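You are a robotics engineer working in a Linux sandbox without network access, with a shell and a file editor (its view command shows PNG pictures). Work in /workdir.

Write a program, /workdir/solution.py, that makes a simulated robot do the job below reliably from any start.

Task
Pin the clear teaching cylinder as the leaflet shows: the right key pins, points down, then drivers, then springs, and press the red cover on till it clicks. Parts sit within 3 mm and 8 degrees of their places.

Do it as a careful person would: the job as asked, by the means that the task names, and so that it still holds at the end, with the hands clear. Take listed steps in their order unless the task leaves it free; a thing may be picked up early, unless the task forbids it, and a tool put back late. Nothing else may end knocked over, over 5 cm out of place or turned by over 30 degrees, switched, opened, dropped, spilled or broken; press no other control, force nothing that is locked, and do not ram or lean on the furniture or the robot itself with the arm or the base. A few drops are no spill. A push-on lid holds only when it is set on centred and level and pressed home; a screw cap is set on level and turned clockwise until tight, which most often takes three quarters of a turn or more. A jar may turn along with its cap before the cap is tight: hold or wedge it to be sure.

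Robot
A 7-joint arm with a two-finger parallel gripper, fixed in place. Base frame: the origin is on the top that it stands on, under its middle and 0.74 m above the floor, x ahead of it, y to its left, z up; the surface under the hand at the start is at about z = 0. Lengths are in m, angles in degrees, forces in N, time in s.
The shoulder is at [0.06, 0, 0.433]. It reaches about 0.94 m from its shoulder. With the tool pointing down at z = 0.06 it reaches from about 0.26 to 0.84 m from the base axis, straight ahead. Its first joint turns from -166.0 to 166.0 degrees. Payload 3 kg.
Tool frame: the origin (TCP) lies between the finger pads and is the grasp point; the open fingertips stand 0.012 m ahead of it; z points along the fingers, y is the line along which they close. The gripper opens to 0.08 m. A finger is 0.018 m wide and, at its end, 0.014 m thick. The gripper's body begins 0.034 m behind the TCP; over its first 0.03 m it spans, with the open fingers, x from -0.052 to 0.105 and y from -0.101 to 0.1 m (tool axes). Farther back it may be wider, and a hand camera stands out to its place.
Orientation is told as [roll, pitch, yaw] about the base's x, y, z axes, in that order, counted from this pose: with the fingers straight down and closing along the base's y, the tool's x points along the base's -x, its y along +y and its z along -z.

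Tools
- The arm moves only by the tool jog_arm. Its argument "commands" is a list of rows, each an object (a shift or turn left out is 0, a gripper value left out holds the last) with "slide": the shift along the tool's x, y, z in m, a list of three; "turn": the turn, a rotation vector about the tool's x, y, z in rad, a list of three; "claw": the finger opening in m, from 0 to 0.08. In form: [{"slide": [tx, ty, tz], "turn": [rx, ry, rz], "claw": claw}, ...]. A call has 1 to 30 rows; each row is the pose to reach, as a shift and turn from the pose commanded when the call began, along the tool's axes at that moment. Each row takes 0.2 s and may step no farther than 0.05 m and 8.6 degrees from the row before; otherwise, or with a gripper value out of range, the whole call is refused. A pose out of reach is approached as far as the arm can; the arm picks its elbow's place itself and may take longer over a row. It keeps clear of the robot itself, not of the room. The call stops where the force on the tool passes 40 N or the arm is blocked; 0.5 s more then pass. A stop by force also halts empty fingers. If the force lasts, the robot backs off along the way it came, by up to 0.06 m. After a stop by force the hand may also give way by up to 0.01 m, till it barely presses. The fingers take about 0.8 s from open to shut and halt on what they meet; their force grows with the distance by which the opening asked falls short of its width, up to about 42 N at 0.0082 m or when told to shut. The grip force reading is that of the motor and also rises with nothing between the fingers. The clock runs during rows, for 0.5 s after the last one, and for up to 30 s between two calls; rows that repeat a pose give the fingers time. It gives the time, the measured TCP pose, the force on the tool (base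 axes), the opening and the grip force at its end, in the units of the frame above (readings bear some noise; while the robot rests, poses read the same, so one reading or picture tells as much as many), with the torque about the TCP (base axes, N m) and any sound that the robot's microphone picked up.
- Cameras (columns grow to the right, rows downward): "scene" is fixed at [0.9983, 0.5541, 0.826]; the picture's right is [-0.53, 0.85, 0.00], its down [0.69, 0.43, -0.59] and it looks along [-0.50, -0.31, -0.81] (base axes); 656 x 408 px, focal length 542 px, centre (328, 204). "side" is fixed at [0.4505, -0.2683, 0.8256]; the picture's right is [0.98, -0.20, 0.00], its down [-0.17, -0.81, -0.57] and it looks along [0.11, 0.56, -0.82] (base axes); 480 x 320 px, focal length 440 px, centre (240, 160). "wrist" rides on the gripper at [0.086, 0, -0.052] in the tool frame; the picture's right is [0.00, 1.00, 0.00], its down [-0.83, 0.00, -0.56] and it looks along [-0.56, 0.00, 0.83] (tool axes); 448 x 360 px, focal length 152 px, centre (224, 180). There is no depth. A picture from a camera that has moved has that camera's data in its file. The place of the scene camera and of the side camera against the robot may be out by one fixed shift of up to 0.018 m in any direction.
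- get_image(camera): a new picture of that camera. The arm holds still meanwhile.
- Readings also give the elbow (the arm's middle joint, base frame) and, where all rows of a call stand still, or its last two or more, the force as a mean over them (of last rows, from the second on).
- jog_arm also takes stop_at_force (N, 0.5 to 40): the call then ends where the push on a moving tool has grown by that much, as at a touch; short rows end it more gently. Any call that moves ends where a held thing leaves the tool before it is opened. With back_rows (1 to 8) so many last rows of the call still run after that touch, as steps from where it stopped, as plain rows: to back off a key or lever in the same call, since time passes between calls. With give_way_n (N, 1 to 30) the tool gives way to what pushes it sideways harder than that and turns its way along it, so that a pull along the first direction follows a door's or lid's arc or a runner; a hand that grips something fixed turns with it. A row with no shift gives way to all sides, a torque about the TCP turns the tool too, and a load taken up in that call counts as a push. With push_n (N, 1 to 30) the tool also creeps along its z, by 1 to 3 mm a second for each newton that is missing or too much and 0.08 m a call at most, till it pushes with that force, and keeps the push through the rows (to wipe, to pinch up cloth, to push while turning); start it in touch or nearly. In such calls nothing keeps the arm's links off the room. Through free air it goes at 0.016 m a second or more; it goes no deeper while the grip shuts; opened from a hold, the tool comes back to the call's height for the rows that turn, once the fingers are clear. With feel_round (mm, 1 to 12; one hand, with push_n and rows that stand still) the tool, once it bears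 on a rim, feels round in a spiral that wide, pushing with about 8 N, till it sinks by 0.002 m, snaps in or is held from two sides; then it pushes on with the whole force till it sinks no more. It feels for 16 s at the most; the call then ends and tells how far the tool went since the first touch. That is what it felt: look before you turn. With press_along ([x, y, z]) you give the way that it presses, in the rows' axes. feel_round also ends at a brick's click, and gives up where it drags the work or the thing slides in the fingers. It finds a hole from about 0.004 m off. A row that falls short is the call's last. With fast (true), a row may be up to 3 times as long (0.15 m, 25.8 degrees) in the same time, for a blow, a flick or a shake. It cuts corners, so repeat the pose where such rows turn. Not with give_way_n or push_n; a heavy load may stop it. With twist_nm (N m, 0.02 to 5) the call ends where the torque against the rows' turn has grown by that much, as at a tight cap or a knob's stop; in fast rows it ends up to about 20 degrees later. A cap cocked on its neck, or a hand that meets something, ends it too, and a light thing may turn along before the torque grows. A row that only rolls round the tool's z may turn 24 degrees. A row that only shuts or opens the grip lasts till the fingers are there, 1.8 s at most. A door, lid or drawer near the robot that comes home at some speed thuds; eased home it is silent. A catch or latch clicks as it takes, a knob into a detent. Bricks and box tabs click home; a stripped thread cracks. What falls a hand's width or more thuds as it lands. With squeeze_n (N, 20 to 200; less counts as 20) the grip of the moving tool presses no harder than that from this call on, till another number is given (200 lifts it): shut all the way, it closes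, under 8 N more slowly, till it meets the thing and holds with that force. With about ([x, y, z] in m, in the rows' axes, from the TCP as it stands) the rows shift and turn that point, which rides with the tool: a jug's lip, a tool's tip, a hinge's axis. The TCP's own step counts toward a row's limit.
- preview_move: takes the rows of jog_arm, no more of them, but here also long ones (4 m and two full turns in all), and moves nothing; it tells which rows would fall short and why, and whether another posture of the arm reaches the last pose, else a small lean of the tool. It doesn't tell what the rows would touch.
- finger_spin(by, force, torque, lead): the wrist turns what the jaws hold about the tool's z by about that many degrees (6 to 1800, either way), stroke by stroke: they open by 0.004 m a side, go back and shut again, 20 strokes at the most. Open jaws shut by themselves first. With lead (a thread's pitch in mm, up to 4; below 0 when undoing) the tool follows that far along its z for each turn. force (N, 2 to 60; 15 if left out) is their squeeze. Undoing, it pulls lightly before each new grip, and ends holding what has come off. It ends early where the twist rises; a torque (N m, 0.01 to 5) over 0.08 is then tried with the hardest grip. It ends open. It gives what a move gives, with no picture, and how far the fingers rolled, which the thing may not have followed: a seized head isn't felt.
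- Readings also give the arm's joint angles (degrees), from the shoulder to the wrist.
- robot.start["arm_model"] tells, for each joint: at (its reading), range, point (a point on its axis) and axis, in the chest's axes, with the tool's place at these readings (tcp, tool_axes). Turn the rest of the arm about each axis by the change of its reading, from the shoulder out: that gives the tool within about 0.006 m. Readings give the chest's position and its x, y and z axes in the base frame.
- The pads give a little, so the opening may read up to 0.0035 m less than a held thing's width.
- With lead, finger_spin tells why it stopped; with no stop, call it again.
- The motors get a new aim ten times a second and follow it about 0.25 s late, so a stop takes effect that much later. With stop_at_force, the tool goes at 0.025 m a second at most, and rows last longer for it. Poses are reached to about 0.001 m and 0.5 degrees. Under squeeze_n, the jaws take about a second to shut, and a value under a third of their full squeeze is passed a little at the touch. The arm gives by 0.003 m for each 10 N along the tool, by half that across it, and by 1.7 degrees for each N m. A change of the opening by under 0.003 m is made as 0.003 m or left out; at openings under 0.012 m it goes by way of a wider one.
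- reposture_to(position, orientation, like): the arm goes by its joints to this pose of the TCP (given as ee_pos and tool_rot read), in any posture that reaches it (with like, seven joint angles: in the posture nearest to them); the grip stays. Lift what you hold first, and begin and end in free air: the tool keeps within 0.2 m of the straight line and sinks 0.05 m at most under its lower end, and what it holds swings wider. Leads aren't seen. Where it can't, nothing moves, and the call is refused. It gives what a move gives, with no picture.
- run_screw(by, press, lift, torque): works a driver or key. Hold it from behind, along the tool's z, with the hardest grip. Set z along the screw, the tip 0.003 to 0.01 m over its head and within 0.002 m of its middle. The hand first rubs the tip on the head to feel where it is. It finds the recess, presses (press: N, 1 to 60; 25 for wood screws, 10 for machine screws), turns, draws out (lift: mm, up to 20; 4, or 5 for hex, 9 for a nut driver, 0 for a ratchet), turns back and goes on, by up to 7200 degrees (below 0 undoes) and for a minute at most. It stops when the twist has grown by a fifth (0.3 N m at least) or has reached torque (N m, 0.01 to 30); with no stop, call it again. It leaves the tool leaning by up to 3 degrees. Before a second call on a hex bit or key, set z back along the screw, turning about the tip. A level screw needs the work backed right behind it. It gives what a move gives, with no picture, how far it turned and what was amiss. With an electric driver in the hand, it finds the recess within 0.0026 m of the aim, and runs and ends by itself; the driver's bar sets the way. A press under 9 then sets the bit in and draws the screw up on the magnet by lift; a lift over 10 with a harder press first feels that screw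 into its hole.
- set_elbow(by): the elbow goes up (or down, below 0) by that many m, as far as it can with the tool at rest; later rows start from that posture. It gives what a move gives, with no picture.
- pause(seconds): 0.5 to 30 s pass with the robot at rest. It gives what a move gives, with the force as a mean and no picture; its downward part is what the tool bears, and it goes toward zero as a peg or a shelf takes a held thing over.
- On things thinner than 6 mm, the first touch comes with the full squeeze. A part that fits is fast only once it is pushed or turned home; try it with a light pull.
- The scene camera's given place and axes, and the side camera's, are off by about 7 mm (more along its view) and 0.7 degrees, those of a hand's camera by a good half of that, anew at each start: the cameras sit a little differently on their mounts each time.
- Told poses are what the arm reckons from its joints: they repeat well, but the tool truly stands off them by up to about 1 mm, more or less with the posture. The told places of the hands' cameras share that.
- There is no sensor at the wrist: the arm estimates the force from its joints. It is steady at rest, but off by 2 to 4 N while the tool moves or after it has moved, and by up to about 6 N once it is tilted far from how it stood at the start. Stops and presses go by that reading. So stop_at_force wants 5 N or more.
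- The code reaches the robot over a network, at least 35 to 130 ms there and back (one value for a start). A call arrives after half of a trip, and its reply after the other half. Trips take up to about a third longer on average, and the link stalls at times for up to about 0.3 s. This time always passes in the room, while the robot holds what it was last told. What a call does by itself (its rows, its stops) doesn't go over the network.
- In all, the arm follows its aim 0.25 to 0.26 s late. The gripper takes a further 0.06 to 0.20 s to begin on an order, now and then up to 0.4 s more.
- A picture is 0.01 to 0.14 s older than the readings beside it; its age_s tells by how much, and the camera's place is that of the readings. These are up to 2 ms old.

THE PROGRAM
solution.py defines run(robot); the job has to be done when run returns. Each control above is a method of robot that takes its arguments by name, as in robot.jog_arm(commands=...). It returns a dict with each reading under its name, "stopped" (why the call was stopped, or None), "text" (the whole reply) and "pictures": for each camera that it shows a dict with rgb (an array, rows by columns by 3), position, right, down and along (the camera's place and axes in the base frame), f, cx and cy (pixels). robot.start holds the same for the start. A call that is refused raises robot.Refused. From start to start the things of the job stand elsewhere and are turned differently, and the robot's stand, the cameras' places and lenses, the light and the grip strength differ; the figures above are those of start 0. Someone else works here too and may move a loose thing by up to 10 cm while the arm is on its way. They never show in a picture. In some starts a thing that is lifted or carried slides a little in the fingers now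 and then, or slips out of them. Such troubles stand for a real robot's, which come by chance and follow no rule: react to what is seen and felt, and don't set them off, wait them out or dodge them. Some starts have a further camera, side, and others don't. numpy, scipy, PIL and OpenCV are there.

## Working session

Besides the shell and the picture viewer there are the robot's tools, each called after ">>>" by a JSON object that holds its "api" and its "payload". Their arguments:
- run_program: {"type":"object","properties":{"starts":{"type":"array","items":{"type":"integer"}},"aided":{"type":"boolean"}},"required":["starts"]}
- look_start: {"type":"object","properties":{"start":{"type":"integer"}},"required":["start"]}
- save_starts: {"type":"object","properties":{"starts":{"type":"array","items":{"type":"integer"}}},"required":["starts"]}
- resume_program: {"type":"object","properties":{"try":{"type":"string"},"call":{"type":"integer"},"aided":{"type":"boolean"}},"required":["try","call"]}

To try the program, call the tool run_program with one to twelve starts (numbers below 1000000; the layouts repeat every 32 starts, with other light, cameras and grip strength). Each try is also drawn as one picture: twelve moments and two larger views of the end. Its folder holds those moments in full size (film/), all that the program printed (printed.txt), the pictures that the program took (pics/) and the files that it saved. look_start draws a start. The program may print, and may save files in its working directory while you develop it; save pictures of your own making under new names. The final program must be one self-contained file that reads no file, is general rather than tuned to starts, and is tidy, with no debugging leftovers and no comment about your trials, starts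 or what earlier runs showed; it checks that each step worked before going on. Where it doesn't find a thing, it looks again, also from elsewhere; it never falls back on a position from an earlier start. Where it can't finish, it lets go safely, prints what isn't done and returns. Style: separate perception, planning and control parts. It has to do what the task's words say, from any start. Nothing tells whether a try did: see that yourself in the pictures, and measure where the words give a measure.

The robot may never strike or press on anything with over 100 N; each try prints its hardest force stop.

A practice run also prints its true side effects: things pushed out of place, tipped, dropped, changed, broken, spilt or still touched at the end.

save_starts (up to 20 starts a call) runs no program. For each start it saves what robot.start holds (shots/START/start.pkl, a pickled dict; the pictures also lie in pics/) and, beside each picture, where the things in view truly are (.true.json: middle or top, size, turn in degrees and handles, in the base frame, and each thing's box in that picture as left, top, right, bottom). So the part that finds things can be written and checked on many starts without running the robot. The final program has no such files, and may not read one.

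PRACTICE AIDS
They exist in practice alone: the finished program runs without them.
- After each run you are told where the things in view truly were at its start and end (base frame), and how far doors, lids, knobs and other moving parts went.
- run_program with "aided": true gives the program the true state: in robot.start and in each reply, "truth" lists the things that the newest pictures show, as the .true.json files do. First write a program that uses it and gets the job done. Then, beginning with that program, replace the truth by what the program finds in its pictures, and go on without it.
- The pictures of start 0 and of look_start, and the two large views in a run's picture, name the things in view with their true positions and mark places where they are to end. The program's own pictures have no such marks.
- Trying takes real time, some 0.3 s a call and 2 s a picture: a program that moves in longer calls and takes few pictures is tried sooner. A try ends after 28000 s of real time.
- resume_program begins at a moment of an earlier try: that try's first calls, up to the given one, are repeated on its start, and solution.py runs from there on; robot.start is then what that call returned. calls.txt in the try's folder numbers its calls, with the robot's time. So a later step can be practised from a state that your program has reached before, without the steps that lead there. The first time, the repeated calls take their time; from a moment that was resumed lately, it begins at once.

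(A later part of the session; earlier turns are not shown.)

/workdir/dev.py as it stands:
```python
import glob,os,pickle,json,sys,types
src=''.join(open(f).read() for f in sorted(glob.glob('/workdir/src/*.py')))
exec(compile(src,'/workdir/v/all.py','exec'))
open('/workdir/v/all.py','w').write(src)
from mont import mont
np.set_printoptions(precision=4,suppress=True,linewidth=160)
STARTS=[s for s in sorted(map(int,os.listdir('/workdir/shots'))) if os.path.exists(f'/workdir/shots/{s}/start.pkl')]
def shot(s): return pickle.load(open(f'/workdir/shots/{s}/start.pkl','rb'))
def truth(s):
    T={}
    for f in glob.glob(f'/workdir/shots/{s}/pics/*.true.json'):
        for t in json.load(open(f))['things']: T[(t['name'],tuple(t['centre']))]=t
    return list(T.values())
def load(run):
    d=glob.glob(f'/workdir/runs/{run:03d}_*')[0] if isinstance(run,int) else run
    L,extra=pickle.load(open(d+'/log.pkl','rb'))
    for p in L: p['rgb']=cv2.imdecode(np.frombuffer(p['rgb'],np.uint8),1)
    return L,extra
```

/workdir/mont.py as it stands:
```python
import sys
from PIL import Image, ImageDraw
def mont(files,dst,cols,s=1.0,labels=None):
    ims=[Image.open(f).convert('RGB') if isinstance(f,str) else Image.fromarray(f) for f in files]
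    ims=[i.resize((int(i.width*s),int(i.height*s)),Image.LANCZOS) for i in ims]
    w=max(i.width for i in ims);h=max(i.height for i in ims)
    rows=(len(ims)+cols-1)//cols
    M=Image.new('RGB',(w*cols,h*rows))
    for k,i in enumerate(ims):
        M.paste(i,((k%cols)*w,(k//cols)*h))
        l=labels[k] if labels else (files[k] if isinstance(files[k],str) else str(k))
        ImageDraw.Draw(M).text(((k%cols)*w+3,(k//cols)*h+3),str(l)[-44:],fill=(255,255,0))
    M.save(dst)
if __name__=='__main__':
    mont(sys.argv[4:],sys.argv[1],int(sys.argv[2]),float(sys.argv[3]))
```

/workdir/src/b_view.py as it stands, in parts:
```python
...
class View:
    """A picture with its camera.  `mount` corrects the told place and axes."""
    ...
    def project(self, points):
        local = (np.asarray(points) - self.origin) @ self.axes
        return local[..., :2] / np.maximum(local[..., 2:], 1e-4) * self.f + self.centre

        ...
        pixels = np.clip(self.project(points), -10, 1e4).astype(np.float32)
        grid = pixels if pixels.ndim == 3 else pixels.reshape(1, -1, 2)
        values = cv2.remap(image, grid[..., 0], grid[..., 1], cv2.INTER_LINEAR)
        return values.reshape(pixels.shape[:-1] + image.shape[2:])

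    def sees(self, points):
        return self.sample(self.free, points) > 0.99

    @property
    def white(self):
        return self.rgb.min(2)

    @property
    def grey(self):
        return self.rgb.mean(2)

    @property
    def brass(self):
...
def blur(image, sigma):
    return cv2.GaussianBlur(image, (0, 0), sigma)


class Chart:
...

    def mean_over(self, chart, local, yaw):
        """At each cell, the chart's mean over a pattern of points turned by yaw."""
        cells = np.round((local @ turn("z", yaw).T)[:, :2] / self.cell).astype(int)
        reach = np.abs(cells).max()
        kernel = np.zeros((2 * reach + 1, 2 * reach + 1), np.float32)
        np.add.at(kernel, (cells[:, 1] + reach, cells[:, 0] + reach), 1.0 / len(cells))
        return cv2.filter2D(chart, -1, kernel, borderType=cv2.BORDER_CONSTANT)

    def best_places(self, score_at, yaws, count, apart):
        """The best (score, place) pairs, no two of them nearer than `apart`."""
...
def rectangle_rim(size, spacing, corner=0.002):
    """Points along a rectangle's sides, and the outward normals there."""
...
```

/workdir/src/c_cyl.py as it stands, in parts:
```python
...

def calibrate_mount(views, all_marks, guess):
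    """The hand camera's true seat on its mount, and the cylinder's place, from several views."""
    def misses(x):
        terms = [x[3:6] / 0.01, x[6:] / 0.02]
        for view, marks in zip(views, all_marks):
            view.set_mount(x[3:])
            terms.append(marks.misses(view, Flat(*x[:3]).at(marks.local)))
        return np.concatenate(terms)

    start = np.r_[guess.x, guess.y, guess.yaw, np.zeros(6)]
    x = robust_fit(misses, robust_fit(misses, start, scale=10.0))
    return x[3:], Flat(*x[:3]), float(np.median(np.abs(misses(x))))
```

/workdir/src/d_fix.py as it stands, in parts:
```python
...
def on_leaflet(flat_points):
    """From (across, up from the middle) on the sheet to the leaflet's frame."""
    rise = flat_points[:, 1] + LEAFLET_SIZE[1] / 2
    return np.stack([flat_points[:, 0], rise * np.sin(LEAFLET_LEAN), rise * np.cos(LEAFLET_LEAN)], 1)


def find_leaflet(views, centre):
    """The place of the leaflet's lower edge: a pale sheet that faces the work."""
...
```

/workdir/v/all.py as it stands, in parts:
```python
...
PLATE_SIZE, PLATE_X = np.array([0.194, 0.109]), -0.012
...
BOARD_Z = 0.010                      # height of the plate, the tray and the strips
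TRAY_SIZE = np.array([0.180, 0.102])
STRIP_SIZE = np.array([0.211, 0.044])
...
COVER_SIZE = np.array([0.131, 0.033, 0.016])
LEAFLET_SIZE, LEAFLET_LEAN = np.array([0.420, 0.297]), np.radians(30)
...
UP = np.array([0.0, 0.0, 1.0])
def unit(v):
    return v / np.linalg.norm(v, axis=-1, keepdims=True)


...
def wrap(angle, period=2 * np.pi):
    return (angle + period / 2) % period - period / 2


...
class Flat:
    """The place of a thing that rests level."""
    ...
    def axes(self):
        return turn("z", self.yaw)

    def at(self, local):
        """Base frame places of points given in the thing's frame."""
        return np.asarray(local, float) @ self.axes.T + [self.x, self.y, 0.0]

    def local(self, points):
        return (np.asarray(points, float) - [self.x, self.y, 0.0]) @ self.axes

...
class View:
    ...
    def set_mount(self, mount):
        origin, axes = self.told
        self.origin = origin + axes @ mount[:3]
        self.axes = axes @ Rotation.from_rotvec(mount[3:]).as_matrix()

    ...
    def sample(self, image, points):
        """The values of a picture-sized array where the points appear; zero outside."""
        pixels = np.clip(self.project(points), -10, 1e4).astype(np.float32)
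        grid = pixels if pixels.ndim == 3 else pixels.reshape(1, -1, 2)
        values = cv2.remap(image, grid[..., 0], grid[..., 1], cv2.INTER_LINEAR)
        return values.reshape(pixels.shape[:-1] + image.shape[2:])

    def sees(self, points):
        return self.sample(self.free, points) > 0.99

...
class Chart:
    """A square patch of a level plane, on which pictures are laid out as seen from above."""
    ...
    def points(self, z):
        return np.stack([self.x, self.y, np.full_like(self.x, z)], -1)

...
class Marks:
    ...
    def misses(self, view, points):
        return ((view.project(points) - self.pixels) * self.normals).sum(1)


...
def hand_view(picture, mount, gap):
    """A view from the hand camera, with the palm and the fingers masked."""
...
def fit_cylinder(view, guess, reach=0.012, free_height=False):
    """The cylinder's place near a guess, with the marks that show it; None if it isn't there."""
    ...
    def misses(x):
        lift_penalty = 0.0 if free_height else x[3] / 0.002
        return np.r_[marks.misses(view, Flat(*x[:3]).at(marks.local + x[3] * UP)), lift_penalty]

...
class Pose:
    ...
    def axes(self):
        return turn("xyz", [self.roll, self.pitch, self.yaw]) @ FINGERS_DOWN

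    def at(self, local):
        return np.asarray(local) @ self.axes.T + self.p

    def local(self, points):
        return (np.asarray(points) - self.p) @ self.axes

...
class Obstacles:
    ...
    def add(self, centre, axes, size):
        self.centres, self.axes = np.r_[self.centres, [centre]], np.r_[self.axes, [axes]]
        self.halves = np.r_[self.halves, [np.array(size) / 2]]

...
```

View /workdir/v/a.png

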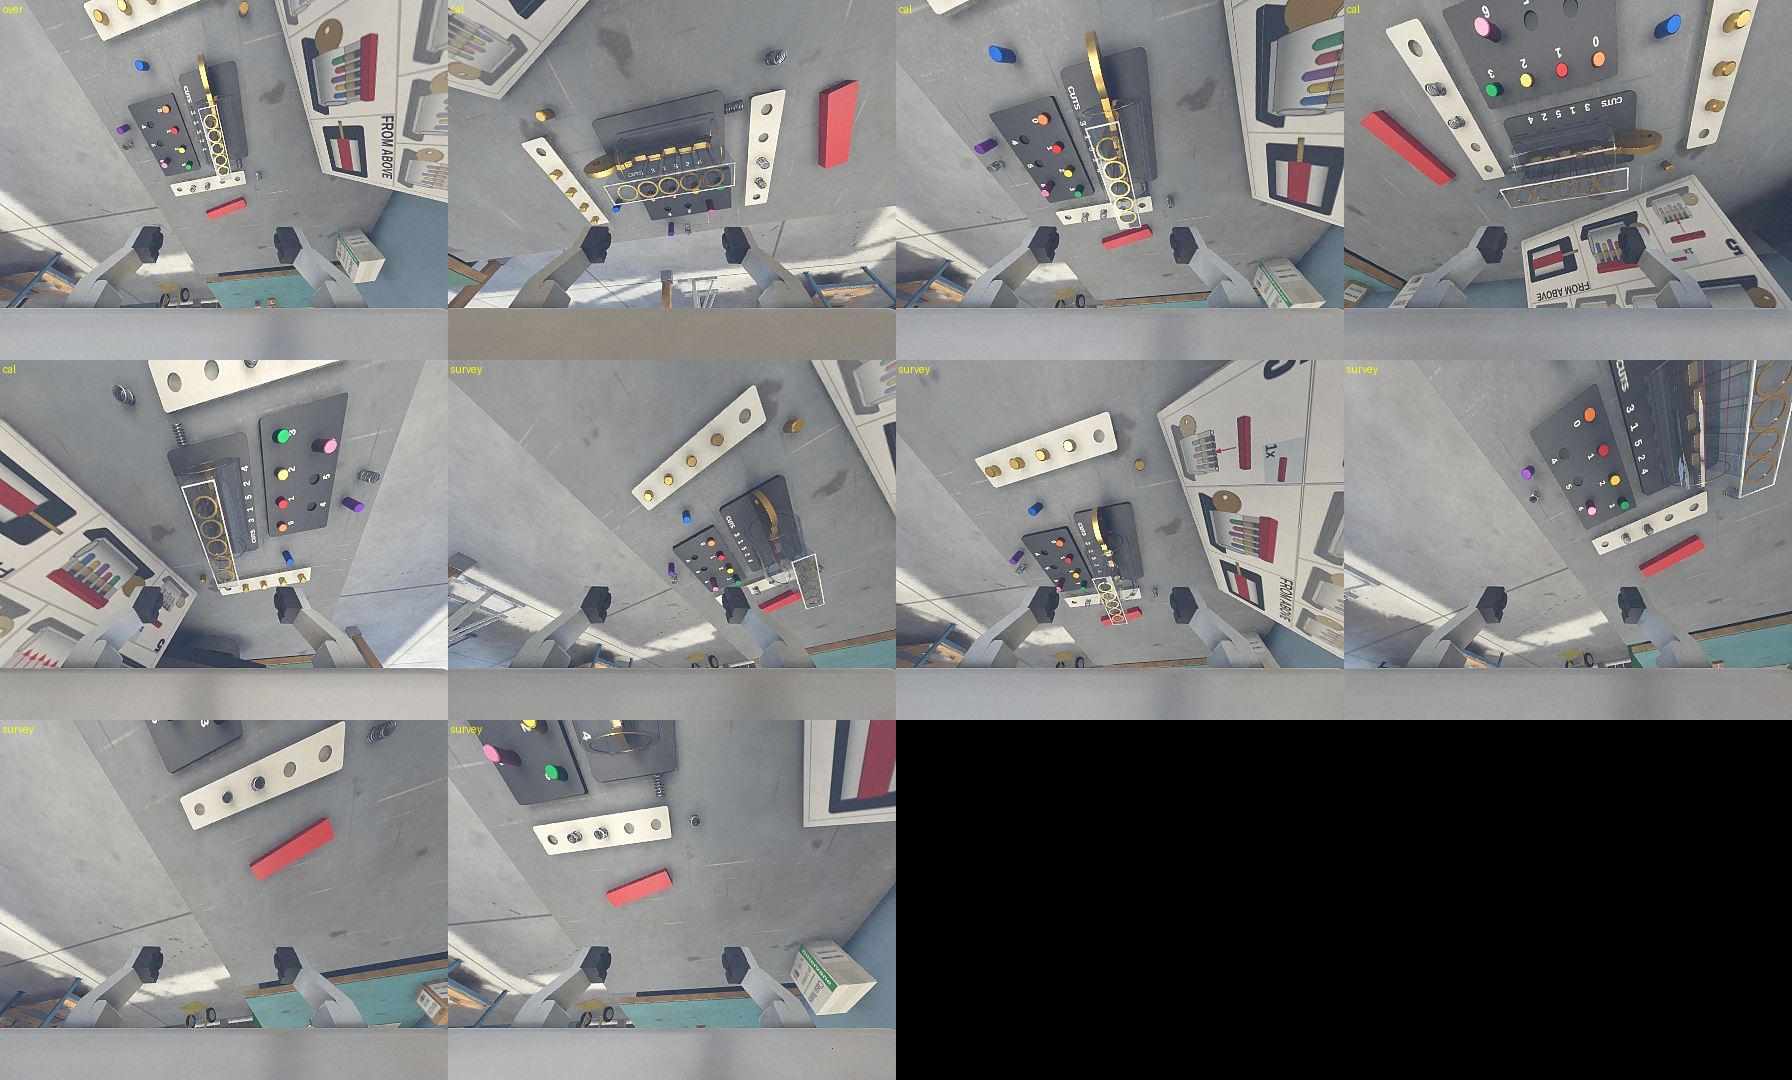

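```bash
cd /workdir && cat > t_cal2.py <<'E'
from dev import *
def calib(V,M,c,extra=False):
    f0=V[0].f
    def data(x):
        t=[]
        for v,m in zip(V,M):
            v.set_mount(x[3:9]); v.f=f0*(1+x[9]) if extra else f0
            t.append(m.misses(v,Flat(*x[:3]).at(m.local+(x[10] if extra else 0)*UP)))
        return np.concatenate(t)
    x=np.r_[c.x,c.y,c.yaw,np.zeros(8)]
    for sc in(10,2,.5,.3,.3):
        w=1/np.sqrt(1+(data(x)/sc)**2)
        x=least_squares(lambda x:np.r_[w*data(x),x[3:6]/.004,x[6:9]/.005,x[9]/.01,x[10]/.002],x,x_scale=1e-3).x
    return x,data(x)
for d in sorted(glob.glob('runs/00[78]_*')):
    L,c=load(d);c=Flat(*c);s=int(d.split('start')[1])
    V=[];M=[];msg=''
    for p in L[:5]:
        v=hand_view(p,np.zeros(6),0.08);r=fit_cylinder(v,c,0.016,True)
        if r is None: msg+=' FAIL';continue
        V.append(v);M.append(r[1]);msg+=' %d'%len(r[1].local)
    x,res=calib(V,M,c)
    print(s,'f',V[0].f,msg,(x[3:6]*1e3).round(1),np.degrees(x[6:9]).round(2),'res %.2f'%np.median(abs(res)))
    for it in range(2):
        V=[hand_view(p,x[3:9],.08) for p in L[:-1]]
        F=[fit_cylinder(v,Flat(*x[:3]),0.004) for v in V]
        print('    ',' '.join('-' if f is None else '(%.1f %.1f)'%tuple(1e3*Flat(*x[:3]).local([f[0].x,f[0].y,0])[:2]) for f in F))
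        V=[v for v,f in zip(V,F) if f];M=[f[1] for f in F if f]
        x,res=calib(V,M,Flat(*x[:3]),extra=it==1)
        print('  all',(x[3:6]*1e3).round(1),np.degrees(x[6:9]).round(2),'f %.4f dz %.1f'%(x[9],x[10]*1e3),'res %.2f'%np.median(abs(res)))
E
time python3 t_cal2.py
```

```text
1 f 152.4  212 228 218 212 218 [ 3.8  3.1 -3.4] [ 0.07 -0.17 -0.18] res 0.12
     (0.1 0.1) (0.0 0.1) (0.2 -0.3) (-0.3 -0.1) (0.1 -0.0) (0.0 -0.2) (0.2 0.2) (0.1 -0.3) - -
  all [ 3.7  3.1 -3.5] [ 0.06 -0.13 -0.21] f 0.0000 dz 0.0 res 0.12
     (0.0 0.0) (-0.0 0.2) (0.1 -0.3) (-0.3 -0.1) (0.1 -0.0) (-0.1 -0.0) (0.1 0.3) (-0.1 -0.3) - -
  all [ 3.7  2.7 -2.8] [ 0.07 -0.13 -0.21] f -0.0003 dz -0.8 res 0.12
10 f 152.4  215 225 221 223 220 [-0.1 -0.6 -1.4] [-0.01 -0.19 -0.18] res 0.11
     (0.0 0.0) (0.1 -0.1) (-0.0 -0.0) (-0.0 -0.1) (0.0 0.0) (-1.2 0.3) (-0.1 0.5) (-0.4 -0.2) - -
  all [ 0.2 -0.8 -1.4] [-0.06 -0.3  -0.08] f 0.0000 dz 0.0 res 0.12
     (0.1 -0.0) (0.0 -0.0) (-0.1 -0.0) (-0.0 -0.2) (0.0 0.0) (-0.8 -0.1) (-0.2 0.1) (0.0 -0.1) - -
  all [ 0.2 -0.8 -1.2] [-0.04 -0.3  -0.07] f -0.0008 dz -0.1 res 0.11
13 f 152.4  224 228 224 229 223 [ 0.2 -3.9  6.8] [-0.04  0.23  0.18] res 0.12
     (-0.1 -0.0) (-0.3 0.1) (0.1 0.1) (0.1 -0.0) (0.0 -0.0) (-1.9 0.6) (0.5 0.7) (-1.3 -0.8) - -
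  all [ 0.8 -3.8  6.7] [-0.01  0.01  0.46] f 0.0000 dz 0.0 res 0.13
     (-0.1 -0.1) (-0.3 0.1) (0.0 0.1) (0.1 -0.1) (0.1 -0.0) (-1.2 -0.4) (0.3 -0.1) (-0.2 -0.5) - -
  all [ 0.8 -2.9  5.4] [-0.02  0.02  0.46] f 0.0006 dz 1.5 res 0.13
14 f 152.4  150 225 218 230 224 [-2.9 -3.6  5.2] [ 0.11 -0.24 -0.09] res 0.12
     (-0.1 0.1) (-0.1 -0.1) (-0.1 0.1) (-0.0 0.0) (-0.1 0.1) (0.0 -0.2) (0.3 -0.5) (0.3 -0.1) - -
  all [-2.9 -3.5  5.3] [ 0.13 -0.24 -0.21] f 0.0000 dz 0.0 res 0.14
     (-0.1 0.0) (-0.1 -0.1) (-0.1 0.1) (-0.0 0.1) (-0.2 0.1) (-0.1 0.0) (0.7 -0.4) (0.0 -0.2) - -
  all [-2.9 -2.9  3.9] [ 0.09 -0.23 -0.22] f 0.0020 dz 1.3 res 0.13
15 f 152.4  212 230 219 221 211 [1.8 0.3 4.1] [-0.29  0.15  0.1 ] res 0.13
     (-0.2 -0.0) (-0.2 -0.1) (0.2 -0.1) (-0.0 -0.1) (0.1 -0.1) (-1.2 1.2) (-0.4 0.9) - - -
  all [2.4 0.2 4.1] [-0.35 -0.06  0.43] f 0.0000 dz 0.0 res 0.13
     (-0.0 0.1) (-0.1 -0.0) (0.2 -0.1) (-0.0 -0.1) (0.2 -0.1) (-0.3 -0.0) (-0.5 0.0) - - -
  all [2.4 0.4 3.4] [-0.35 -0.05  0.43] f 0.0018 dz 0.5 res 0.13
16 f 152.4  161 228 216 230 226 [ 3.9 -1.  -5.2] [-0.04 -0.06 -0.02] res 0.14
     (-1.7 0.3) (0.1 0.2) (0.1 0.0) (0.1 -0.1) (-0.1 0.0) (1.1 -1.2) (1.5 -1.6) (1.6 0.6) - -
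  all [ 2.8 -2.6 -5.3] [-0.66  0.35 -0.37] f 0.0000 dz 0.0 res 0.15
     (2.0 -0.1) (0.1 0.4) (-0.2 0.1) (0.1 -0.3) (0.2 -0.1) (-0.9 0.1) (1.0 -0.4) (0.0 -0.3) - -
  all [ 3.  -2.5 -3.5] [-0.43  0.26 -0.36] f -0.0088 dz -0.8 res 0.16
17 f 152.4  154 221 207 187 201 [0.9 0.6 2.3] [-0.19 -0.09 -0.03] res 0.18
     (0.2 -0.1) (0.3 -0.2) (-0.3 0.1) (-0.1 0.0) (0.0 0.2) - - (-1.2 -0.1) (-0.9 -1.5) (0.6 -1.2)
  all [1.6 0.6 2.5] [-0.2  -0.37  0.4 ] f 0.0000 dz 0.0 res 0.16
     (-0.0 -0.2) (0.3 -0.1) (-0.3 0.1) (-0.0 -0.1) (0.2 0.2) - - (0.2 -0.3) (0.1 0.1) (0.2 0.1)
  all [1.6 0.9 2.1] [-0.18 -0.36  0.4 ] f -0.0008 dz 0.6 res 0.16
20 f 152.4  178 221 214 209 208 [ 0.7  2.2 -3.3] [-0.13  0.02  0.03] res 0.14
     (0.3 0.1) (0.0 -0.1) (-0.2 0.0) (-0.0 -0.2) (-0.0 0.1) - - (-0.3 -0.6) (0.3 -0.5) -
  all [ 0.9  2.2 -3.7] [-0.13 -0.07  0.03] f 0.0000 dz 0.0 res 0.14
     (0.5 0.3) (0.1 -0.3) (0.1 0.1) (-0.1 -0.0) (-0.2 0.0) - - (0.1 -0.5) (0.6 -0.1) -
  all [ 0.9  1.7 -3.3] [-0.16 -0.09  0.04] f 0.0020 dz -0.8 res 0.14
21 f 152.4  212 222 228 229 209 [0.9 2.1 0.1] [ 0.02 -0.09 -0.07] res 0.12
     (0.5 -0.0) (0.1 -0.1) (0.1 0.0) (-0.0 -0.1) (0.1 0.0) - (0.7 -1.0) (0.8 -0.5) - -
  all [ 0.4  2.2 -0.3] [ 0.04  0.11 -0.3 ] f 0.0000 dz 0.0 res 0.13
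     (0.3 0.1) (0.2 0.1) (-0.0 0.0) (-0.0 -0.3) (0.3 -0.0) - (0.8 -0.4) (-0.2 -0.5) - -
  all [0.4 1.9 0. ] [ 0.04  0.11 -0.3 ] f 0.0000 dz -0.4 res 0.13
38 f 152.4  221 227 219 229 211 [-1.2 -0.3  0.1] [0.3  0.05 0.01] res 0.10
     (0.1 -0.0) (0.0 0.2) (-0.1 0.1) (0.0 -0.0) (-0.2 0.1) (-0.8 -0.7) (0.1 -0.5) (-0.1 -0.8) - -
  all [-1.6 -0.2 -0. ] [ 0.35  0.19 -0.05] f 0.0000 dz 0.0 res 0.12
     (-0.0 0.2) (0.1 0.3) (-0.1 0.1) (0.0 -0.1) (-0.1 0.0) (-1.2 -0.3) (0.2 -0.2) (-0.5 -0.8) - -
  all [-1.6 -0.2 -0.1] [ 0.34  0.2  -0.06] f 0.0007 dz -0.0 res 0.12
4 f 152.4  200 230 223 230 222 [ 0.3 -2.9 -5.4] [0.12 0.11 0.08] res 0.12
     (0.0 0.0) (-0.0 -0.0) (0.0 -0.0) (0.1 0.0) (0.1 0.0) (0.5 -1.9) (-0.2 -1.5) (1.6 0.0) - -
  all [-0.7 -2.7 -5.8] [ 0.2   0.46 -0.3 ] f 0.0000 dz 0.0 res 0.11
     (-0.2 0.3) (0.1 0.1) (-0.1 0.0) (0.1 -0.2) (0.3 -0.0) (-0.4 -0.1) (0.2 -0.3) (-0.1 -0.0) - -
  all [-0.7 -3.2 -5.2] [ 0.19  0.47 -0.3 ] f 0.0004 dz -0.8 res 0.11
8 f 152.4  205 226 219 228 219 [ 0.5 -3.2  2.9] [ 0.16 -0.19 -0.11] res 0.13
     (0.1 0.0) (0.0 0.2) (0.1 -0.1) (-0.1 -0.1) (-0.2 -0.0) (-1.1 0.3) (0.4 0.3) (-0.7 -0.4) - -
  all [ 0.6 -3.1  2.8] [ 0.19 -0.23  0.07] f 0.0000 dz 0.0 res 0.13
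     (0.0 0.2) (0.1 0.2) (0.1 -0.1) (-0.1 -0.1) (-0.1 -0.0) (-0.7 -0.1) (0.3 -0.1) (-0.2 -0.3) - -
  all [ 0.6 -2.5  2.1] [ 0.2  -0.24  0.07] f -0.0005 dz 1.0 res 0.13
real	0m22.647s
user	0m27.942s
sys	0m0.204s
```

```bash
cd /workdir && python3 - <<'E'
import re
s=open('src/c_cyl.py').read()
i=s.index('def calibrate_mount')
s=s[:i]+'''def calibrate_mount(views, all_marks, guess):
    """The hand camera's true seat on its mount, and the cylinder's place, from several views."""
    def misses(x):
        terms = []
        for view, marks in zip(views, all_marks):
            view.set_mount(x[3:])
            terms.append(marks.misses(view, Flat(*x[:3]).at(marks.local)))
        return np.concatenate(terms)

    x = np.r_[guess.x, guess.y, guess.yaw, np.zeros(6)]
    for scale in (10.0, 2.0, 0.5, 0.3, 0.3):
        weights = 1 / np.hypot(1, misses(x) / scale)
        x = least_squares(lambda x: np.r_[weights * misses(x), x[3:] / 0.005], x, x_scale=1e-3).x
    return x[3:], Flat(*x[:3]), float(np.median(np.abs(misses(x))))


'''
open('src/c_cyl.py','w').write(s)
E
cat > t_cal.py <<'E'
from dev import *
out={}
for d in sorted(glob.glob('runs/00[78]_*')):
    L,c=load(d);c=Flat(*c);s=int(d.split('start')[1]);m=np.zeros(6)
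    for it in range(3):
        V=[hand_view(p,m,0.08) for p in L[(0 if it==2 else 1):(10 if it else 5)]]
        F=[fit_cylinder(v,c,0.004 if it else 0.016,it==0) for v in V]
        m,c,res=calibrate_mount([v for v,f in zip(V,F) if f],[f[1] for f in F if f],c)
    print(s,'mount',(m[:3]*1e3).round(1),np.degrees(m[3:]).round(2),'res %.2f'%res,' '.join('-' if f is None else '(%.1f %.1f)'%tuple(1e3*c.local([f[0].x,f[0].y,0])[:2]) for f in F))
    out[s]=(d,m,(c.x,c.y,c.yaw))
pickle.dump(out,open('v/cals.pkl','wb'))
E
python3 t_cal.py
cat > t2.py <<'E'
from dev import *
C=pickle.load(open('v/cals.pkl','rb'));ims=[]
for s,(d,m,c) in C.items():
    L,_=load(d);V=[hand_view(p,m,.08) for p in L[:10]]
    ch=Chart(c,0.42,0.002);P=ch.points(.01)
    st=[];W=[]
    for v in V:
        r=P-v.origin;w=v.sees(P)*(-r[...,2]/np.linalg.norm(r,axis=2))**4
        st.append(v.sample(v.rgb,P));W.append(w)
    st=np.array(st);W=np.array(W)
    o=np.argsort(st.mean(3),0);cw=np.cumsum(np.take_along_axis(W,o,0),0)
    k=(cw<cw[-1]/2).sum(0);idx=np.take_along_axis(o,k[None],0)
    im=np.take_along_axis(st,idx[...,None],0)[0]
    ims.append(im[::-1].astype(np.uint8))
mont(ims,'v/a.png',4,1.0,list(C))
E
python3 t2.py
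```

```text
1 mount [ 3.7  3.1 -3.5] [ 0.06 -0.13 -0.21] res 0.12 (0.1 0.1) (-0.0 0.1) (0.2 -0.3) (-0.3 -0.1) (0.1 -0.0) (-0.1 -0.0) (0.2 0.3) (-0.1 -0.4) - -
10 mount [ 0.2 -0.8 -1.4] [-0.06 -0.3  -0.07] res 0.12 (0.1 0.0) (0.0 -0.0) (-0.1 -0.0) (-0.0 -0.2) (0.0 0.0) (-0.9 -0.1) (-0.2 0.1) (0.0 -0.2) - -
13 mount [ 0.8 -3.8  6.7] [-0.01  0.01  0.46] res 0.13 (-0.2 -0.1) (-0.3 0.1) (0.0 0.1) (0.1 -0.1) (0.1 -0.0) (-1.2 -0.4) (0.3 -0.1) (-0.3 -0.4) - -
14 mount [-2.9 -3.5  5.3] [ 0.14 -0.25 -0.21] res 0.14 (0.0 -0.0) (-0.1 -0.1) (-0.1 0.1) (-0.0 0.1) (-0.2 0.1) (-0.1 0.0) (0.6 -0.4) (0.0 -0.2) - -
15 mount [2.4 0.2 4.1] [-0.35 -0.05  0.43] res 0.13 (-0.2 0.2) (-0.1 -0.0) (0.2 -0.1) (-0.0 -0.1) (0.2 -0.1) (-0.3 -0.1) (-0.5 0.0) - - -
16 mount [ 2.8 -2.6 -5.3] [-0.66  0.35 -0.36] res 0.15 (2.0 -0.1) (0.0 0.4) (-0.2 0.1) (0.1 -0.2) (0.1 -0.1) (-0.9 0.1) (0.9 -0.4) (-0.0 -0.3) - -
17 mount [1.6 0.5 2.5] [-0.2  -0.37  0.4 ] res 0.16 (-0.0 -0.2) (0.3 -0.2) (-0.3 0.1) (-0.0 -0.1) (0.1 0.2) - - (0.2 -0.3) (0.1 0.1) (0.2 0.1)
20 mount [ 0.9  2.2 -3.7] [-0.13 -0.07  0.03] res 0.14 (0.5 0.3) (0.1 -0.3) (-0.0 0.1) (-0.1 -0.1) (-0.1 0.0) - - (0.1 -0.6) (0.6 -0.1) -
21 mount [ 0.4  2.2 -0.3] [ 0.04  0.11 -0.3 ] res 0.13 (0.2 0.1) (0.2 0.1) (-0.0 0.0) (-0.0 -0.3) (0.3 -0.0) - (0.8 -0.3) (-0.2 -0.5) - -
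38 mount [-1.6 -0.2 -0. ] [ 0.35  0.19 -0.05] res 0.12 (0.1 0.2) (0.1 0.3) (-0.0 0.1) (0.0 -0.0) (-0.1 0.0) (-1.2 -0.3) (0.3 -0.2) (-0.5 -0.9) - -
4 mount [-0.7 -2.7 -5.8] [ 0.2   0.47 -0.3 ] res 0.11 (-0.2 0.4) (0.1 0.1) (-0.0 0.0) (0.0 -0.1) (0.3 -0.0) (-0.4 -0.1) (-0.0 -0.2) (-0.0 -0.1) - -
8 mount [ 0.6 -3.1  2.8] [ 0.19 -0.23  0.07] res 0.13 (0.1 0.2) (0.1 0.2) (0.1 -0.1) (-0.1 -0.1) (-0.2 -0.0) (-0.7 -0.2) (0.4 -0.1) (-0.2 -0.3) - -
```

View /workdir/v/a.png

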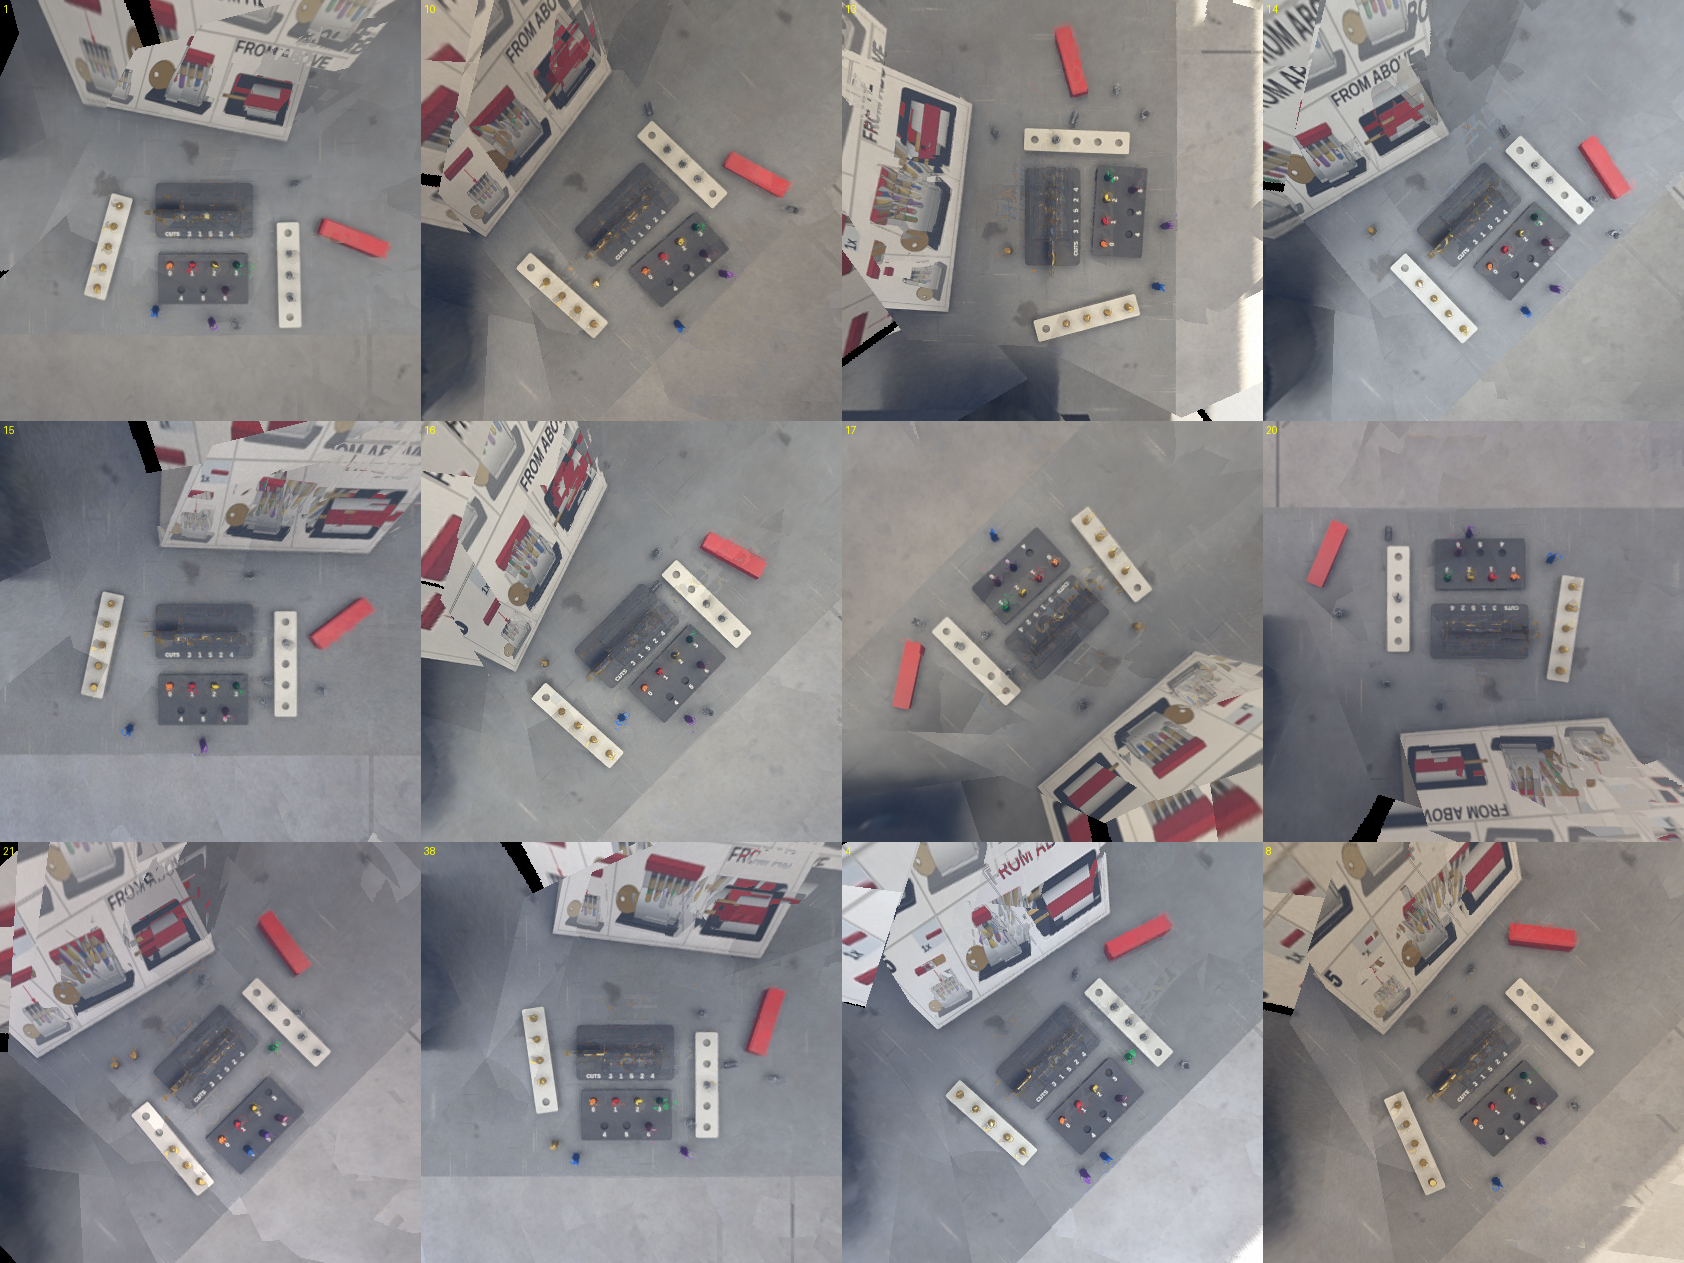

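```bash
cd /workdir && cat > t3.py <<'E'
from dev import *
C=pickle.load(open('v/cals.pkl','rb'))
for s,(d,m,c) in C.items():
    L,_=load(d);T0=truth(s);seen=set()
    for i,p in enumerate(L):
        for t in p['truth']:
            if not any(u['name']==t['name'] and np.linalg.norm(np.subtract(u['centre'],t['centre']))<.003 for u in T0):
                k=(t['name'],tuple(t['centre']))
                if k not in seen:
                    seen.add(k);print(s,i,p['tag'],p['ee_pos'],t['name'],t['centre'],t['tilt'],[u['centre'] for u in T0 if u['name']==t['name'] and 'key' in u['name']])
E
python3 t3.py; cat runs/008_start16/printed.txt; cat runs/008_start16/calls.txt | head -8; ls runs/008_start16
```

```text
over True [ 0.2  0.6 -0.4] [0.1 0.3 0. ] [43.1, 7.8, -10.7, 129.9, 2.0, 42.7, -1.3] [ 32.   7.   0. 130.   0.  42.  -0.]
cal True [ 0.6 -0.   0.1] [0.2 0.  0.1] [53.5, 23.4, -20.7, 129.5, 16.5, 29.7, 77.6] [ 31.  22.   0. 130.   0.  28.  89.]
cal True [ 1.1 -0.3 -0.2] [0.1 0.  0.2] [36.8, 21.8, -5.0, 130.0, 3.7, 28.2, -3.4] [ 31.  22.   0. 130.   0.  28.  -1.]
cal True [0.9 0.3 0.4] [ 0.1 -0.2 -0.2] [20.3, 22.1, 10.5, 129.9, -7.9, 28.5, -85.6] [ 31.  22.   0. 130.   0.  28. -91.]
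cal True [ 0.7 -0.   0.2] [-0.2  0.2 -0.1] [2.1, 24.7, 27.7, 129.3, -23.1, 30.3, -164.8] [  32.   22.    0.  130.    0.   28. -181.]
survey True [ 0.1  0.3 -0.2] [-0.  -0.1 -0.1] [12.6, 4.8, -2.2, 152.9, 0.6, 22.2, -0.4] [ 10.   5.   0. 153.   0.  22.  -0.]
survey True [ 0.2  0.6 -0.3] [ 0.2  0.2 -0.1] [23.3, 4.0, 8.8, 154.1, -2.0, 22.1, 1.4] [ 32.   4.   0. 154.   0.  22.  -0.]
survey True [ 0.2 -0.2  0.3] [-0.1  0.2 -0. ] [17.6, 30.0, -1.5, 111.2, 1.4, 39.0, -1.0] [ 16.  30.   0. 112.   0.  39.  -0.]
survey True [ 0.2  0.5 -0.8] [ 0.2 -0.1  0.3] [24.6, 64.5, 1.3, 49.2, -1.5, 66.2, 0.8] [25. 64.  0. 49. -0. 66.  0.]
survey True [0.6 0.2 0.5] [0.1 0.1 0.1] [34.0, 46.9, 4.9, 81.3, -4.7, 52.1, 2.6] [38. 47. -0. 82.  0. 52.  0.]
1 3.9 s jog_arm
2 7.0 s jog_arm
3 7.0 s get_image
4 10.7 s jog_arm
5 10.7 s get_image
6 13.8 s jog_arm
7 13.9 s get_image
8 17.1 s jog_arm
calls.txt
film
film.png
log.pkl
pics
printed.txt
solution.py
```

```bash
cd /workdir && cat >> src/d_fix.py <<'E'
def leaflet_corners(place, margin=0.0):
    signs = np.array([(-1, -1), (1, -1), (1, 1), (-1, 1)])
    return place.at(on_leaflet(signs * (LEAFLET_SIZE / 2 + margin)))


def mosaic(views, chart, z):
    """The views' weighted median on a level plane, in which all that stands on it fades."""
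    points = chart.points(z)
    colours = np.array([view.sample(view.rgb, points) for view in views])
    weights = np.array([view.sees(points) * unit(points - view.origin)[..., 2] ** 4 for view in views])
    order = np.argsort(colours.mean(3), 0)
    shares = np.cumsum(np.take_along_axis(weights, order, 0), 0)
    middle = np.take_along_axis(order, (shares < shares[-1] / 2).sum(0)[None], 0)
    return np.take_along_axis(colours, middle[..., None], 0)[0], shares[-1] > 1e-3


def find_boards(chart, contrast, size, count):
    """(score, place) of the rectangles in which a chart is higher than on each of their sides."""
    rim, normals = rectangle_rim(size, 0.004, 0.006)
    sides = [(normals == normal).all(1) for normal in np.unique(normals, axis=0)]
    smooth = blur(contrast, 0.7)

    def score_at(yaw):
        steps = [chart.mean_over(smooth, (rim - 0.004 * normals)[side], yaw)
                 - chart.mean_over(smooth, (rim + 0.004 * normals)[side], yaw) for side in sides]
        return np.prod(np.maximum(steps, 0), 0) ** 0.25

    def blurriness(x):
        inside, outside = (chart.read(smooth, Flat(x[0], x[1], 10 * x[2]).at(rim + band * normals))
                           for band in (-0.002, 0.002))
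        return -np.mean(inside - outside)

    boards = []
    for score, place in chart.best_places(score_at, np.radians(np.arange(0, 180, 3.0)), count, 0.07):
        start = np.array([place.x, place.y, place.yaw / 10])
        x = minimize(blurriness, start, method="Nelder-Mead",
                     options={"initial_simplex": start + 0.002 * np.eye(4, 3), "xatol": 1e-4}).x
        boards.append((score, Flat(x[0], x[1], 10 * x[2])))
    return boards


def redness(rgb):
    return np.clip((rgb[..., 0] - rgb[..., 1:].max(-1)) / (rgb[..., 0] + 10) / 0.4, 0, 1)


def find_holders(views, cylinder):
    """The places of the dark tray and of the pale strips, as far as they are seen."""
    chart = Chart([cylinder.x, cylinder.y], 0.42, 0.003)
    rgb, seen = mosaic(views, chart, BOARD_Z)
    grey = rgb.mean(2) + 5
    tone = np.log(grey / np.median(grey[seen])) * seen
    off_plate = (np.abs(cylinder.local(chart.points(0))[..., :2] - [PLATE_X, 0]) > PLATE_SIZE / 2).any(2)
    trays = find_boards(chart, np.clip(-tone / 0.3, -1, 1) * off_plate, TRAY_SIZE, 1)
    strips = find_boards(chart, np.clip(tone / 0.4, -1, 1), STRIP_SIZE, 2)
    return [place for score, place in trays if score > 0.3], [place for score, place in strips if score > 0.3]


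def search_cover(views, centre):
    chart = Chart(centre, 0.48, 0.003)
    score, place = find_boards(chart, redness(mosaic(views, chart, COVER_SIZE[2])[0]), COVER_SIZE[:2], 1)[0]
    return place if score > 0.4 else None


E
python3 - <<'E'
s=open('/workdir/src/b_view.py').read()
s=s.replace('''    def mean_over(self''','''    def read(self, chart, points):
        cells = (points[:, :2] - self.corner) / self.cell
        return ndimage.map_coordinates(chart, cells.T[::-1], order=1)

    def mean_over(self''')
s=s.replace('''    @property
    def white(self):''','''    def hide(self, points):
        """Mask the part of the picture that a convex thing with these corners takes up."""
        depths = (points - self.origin) @ self.axes[:, 2] - 0.01
        cuts = [a + (b - a) * da / (da - db)
                for (a, da), (b, db) in itertools.combinations(zip(points, depths), 2) if da * db < 0]
        corners = np.array(list(points[depths > 0]) + cuts)
        if len(corners) > 2:
            cv2.fillConvexPoly(self.free, cv2.convexHull(np.round(self.project(corners)).astype(np.int32)), 0.0)

    @property
    def white(self):''')
open('/workdir/src/b_view.py','w').write(s)
E
cat > t4.py <<'E'
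from dev import *
import time
C=pickle.load(open('v/cals.pkl','rb'));ims=[];out={}
for s,(d,m,c) in C.items():
    t0=time.time()
    L,_=load(d);V=[hand_view(p,m,.08) for p in L[:10]];c=Flat(*c)
    lf=find_leaflet(V[:5]+[View(shot(s)['pictures']['scene'])],[c.x,c.y]);t1=time.time()
    for v in V: v.hide(leaflet_corners(lf,.015))
    tr,st=find_holders(V,c);cv=search_cover(V,[c.x,c.y]);t2=time.time()
    T=[t for t in truth(s) if 'cover' in t['name']][0]
    print(s,len(tr),len(st),np.round(1e3*(np.array([cv.x,cv.y])-T['centre'][:2]),1),np.degrees(wrap(cv.yaw-np.radians(T['yaw']),np.pi)).round(1),'%.1f %.1f'%(t1-t0,t2-t1))
    ch=Chart([c.x,c.y],.42,.002);im=mosaic(V,ch,.01)[0].astype(np.uint8).copy()
    for pl,sz in [(t,TRAY_SIZE) for t in tr]+[(t,STRIP_SIZE) for t in st]+[(cv,COVER_SIZE)]:
        P=pl.at([[a*sz[0]/2,b*sz[1]/2,0] for a,b in((-1,-1),(1,-1),(1,1),(-1,1))])
        cv2.polylines(im,[np.round((P[:,:2]-ch.corner)/ch.cell*16).astype(np.int32)],True,(0,255,0),1,cv2.LINE_AA,4)
    ims.append(im[::-1]);f=lambda p:(p.x,p.y,p.yaw)
    out[s]=dict(leaflet=f(lf),trays=[f(t) for t in tr],strips=[f(t) for t in st],cover=f(cv))
pickle.dump(out,open('v/fix.pkl','wb'))
mont(ims,'v/a.png',4,1.0,list(C))
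E
python3 t4.py
```

```text
1 1 2 [-4.3  1. ] 0.6 1.7 5.5
10 1 2 [-2.5  1.8] 0.2 1.7 5.5
13 1 2 [ 0.6 -3.6] 1.4 1.8 5.7
14 1 2 [ 0.2 -1.1] -0.2 1.7 5.7
15 1 2 [-2.3  1.3] -0.5 1.6 5.6
16 1 2 [-5.9 -4.2] 0.1 1.6 5.4
17 1 2 [2.2 0.5] 0.3 1.6 5.6
20 1 2 [ 2.5 -0.8] -0.2 1.7 5.7
21 1 2 [ 0.4 -0.2] -0.2 2.0 5.7
38 1 2 [0.5 0.9] -0.6 1.6 5.7
4 1 2 [ 0.8 -2.1] -0.5 1.7 5.7
8 1 2 [0.2 3.2] 0.5 1.6 5.9
```

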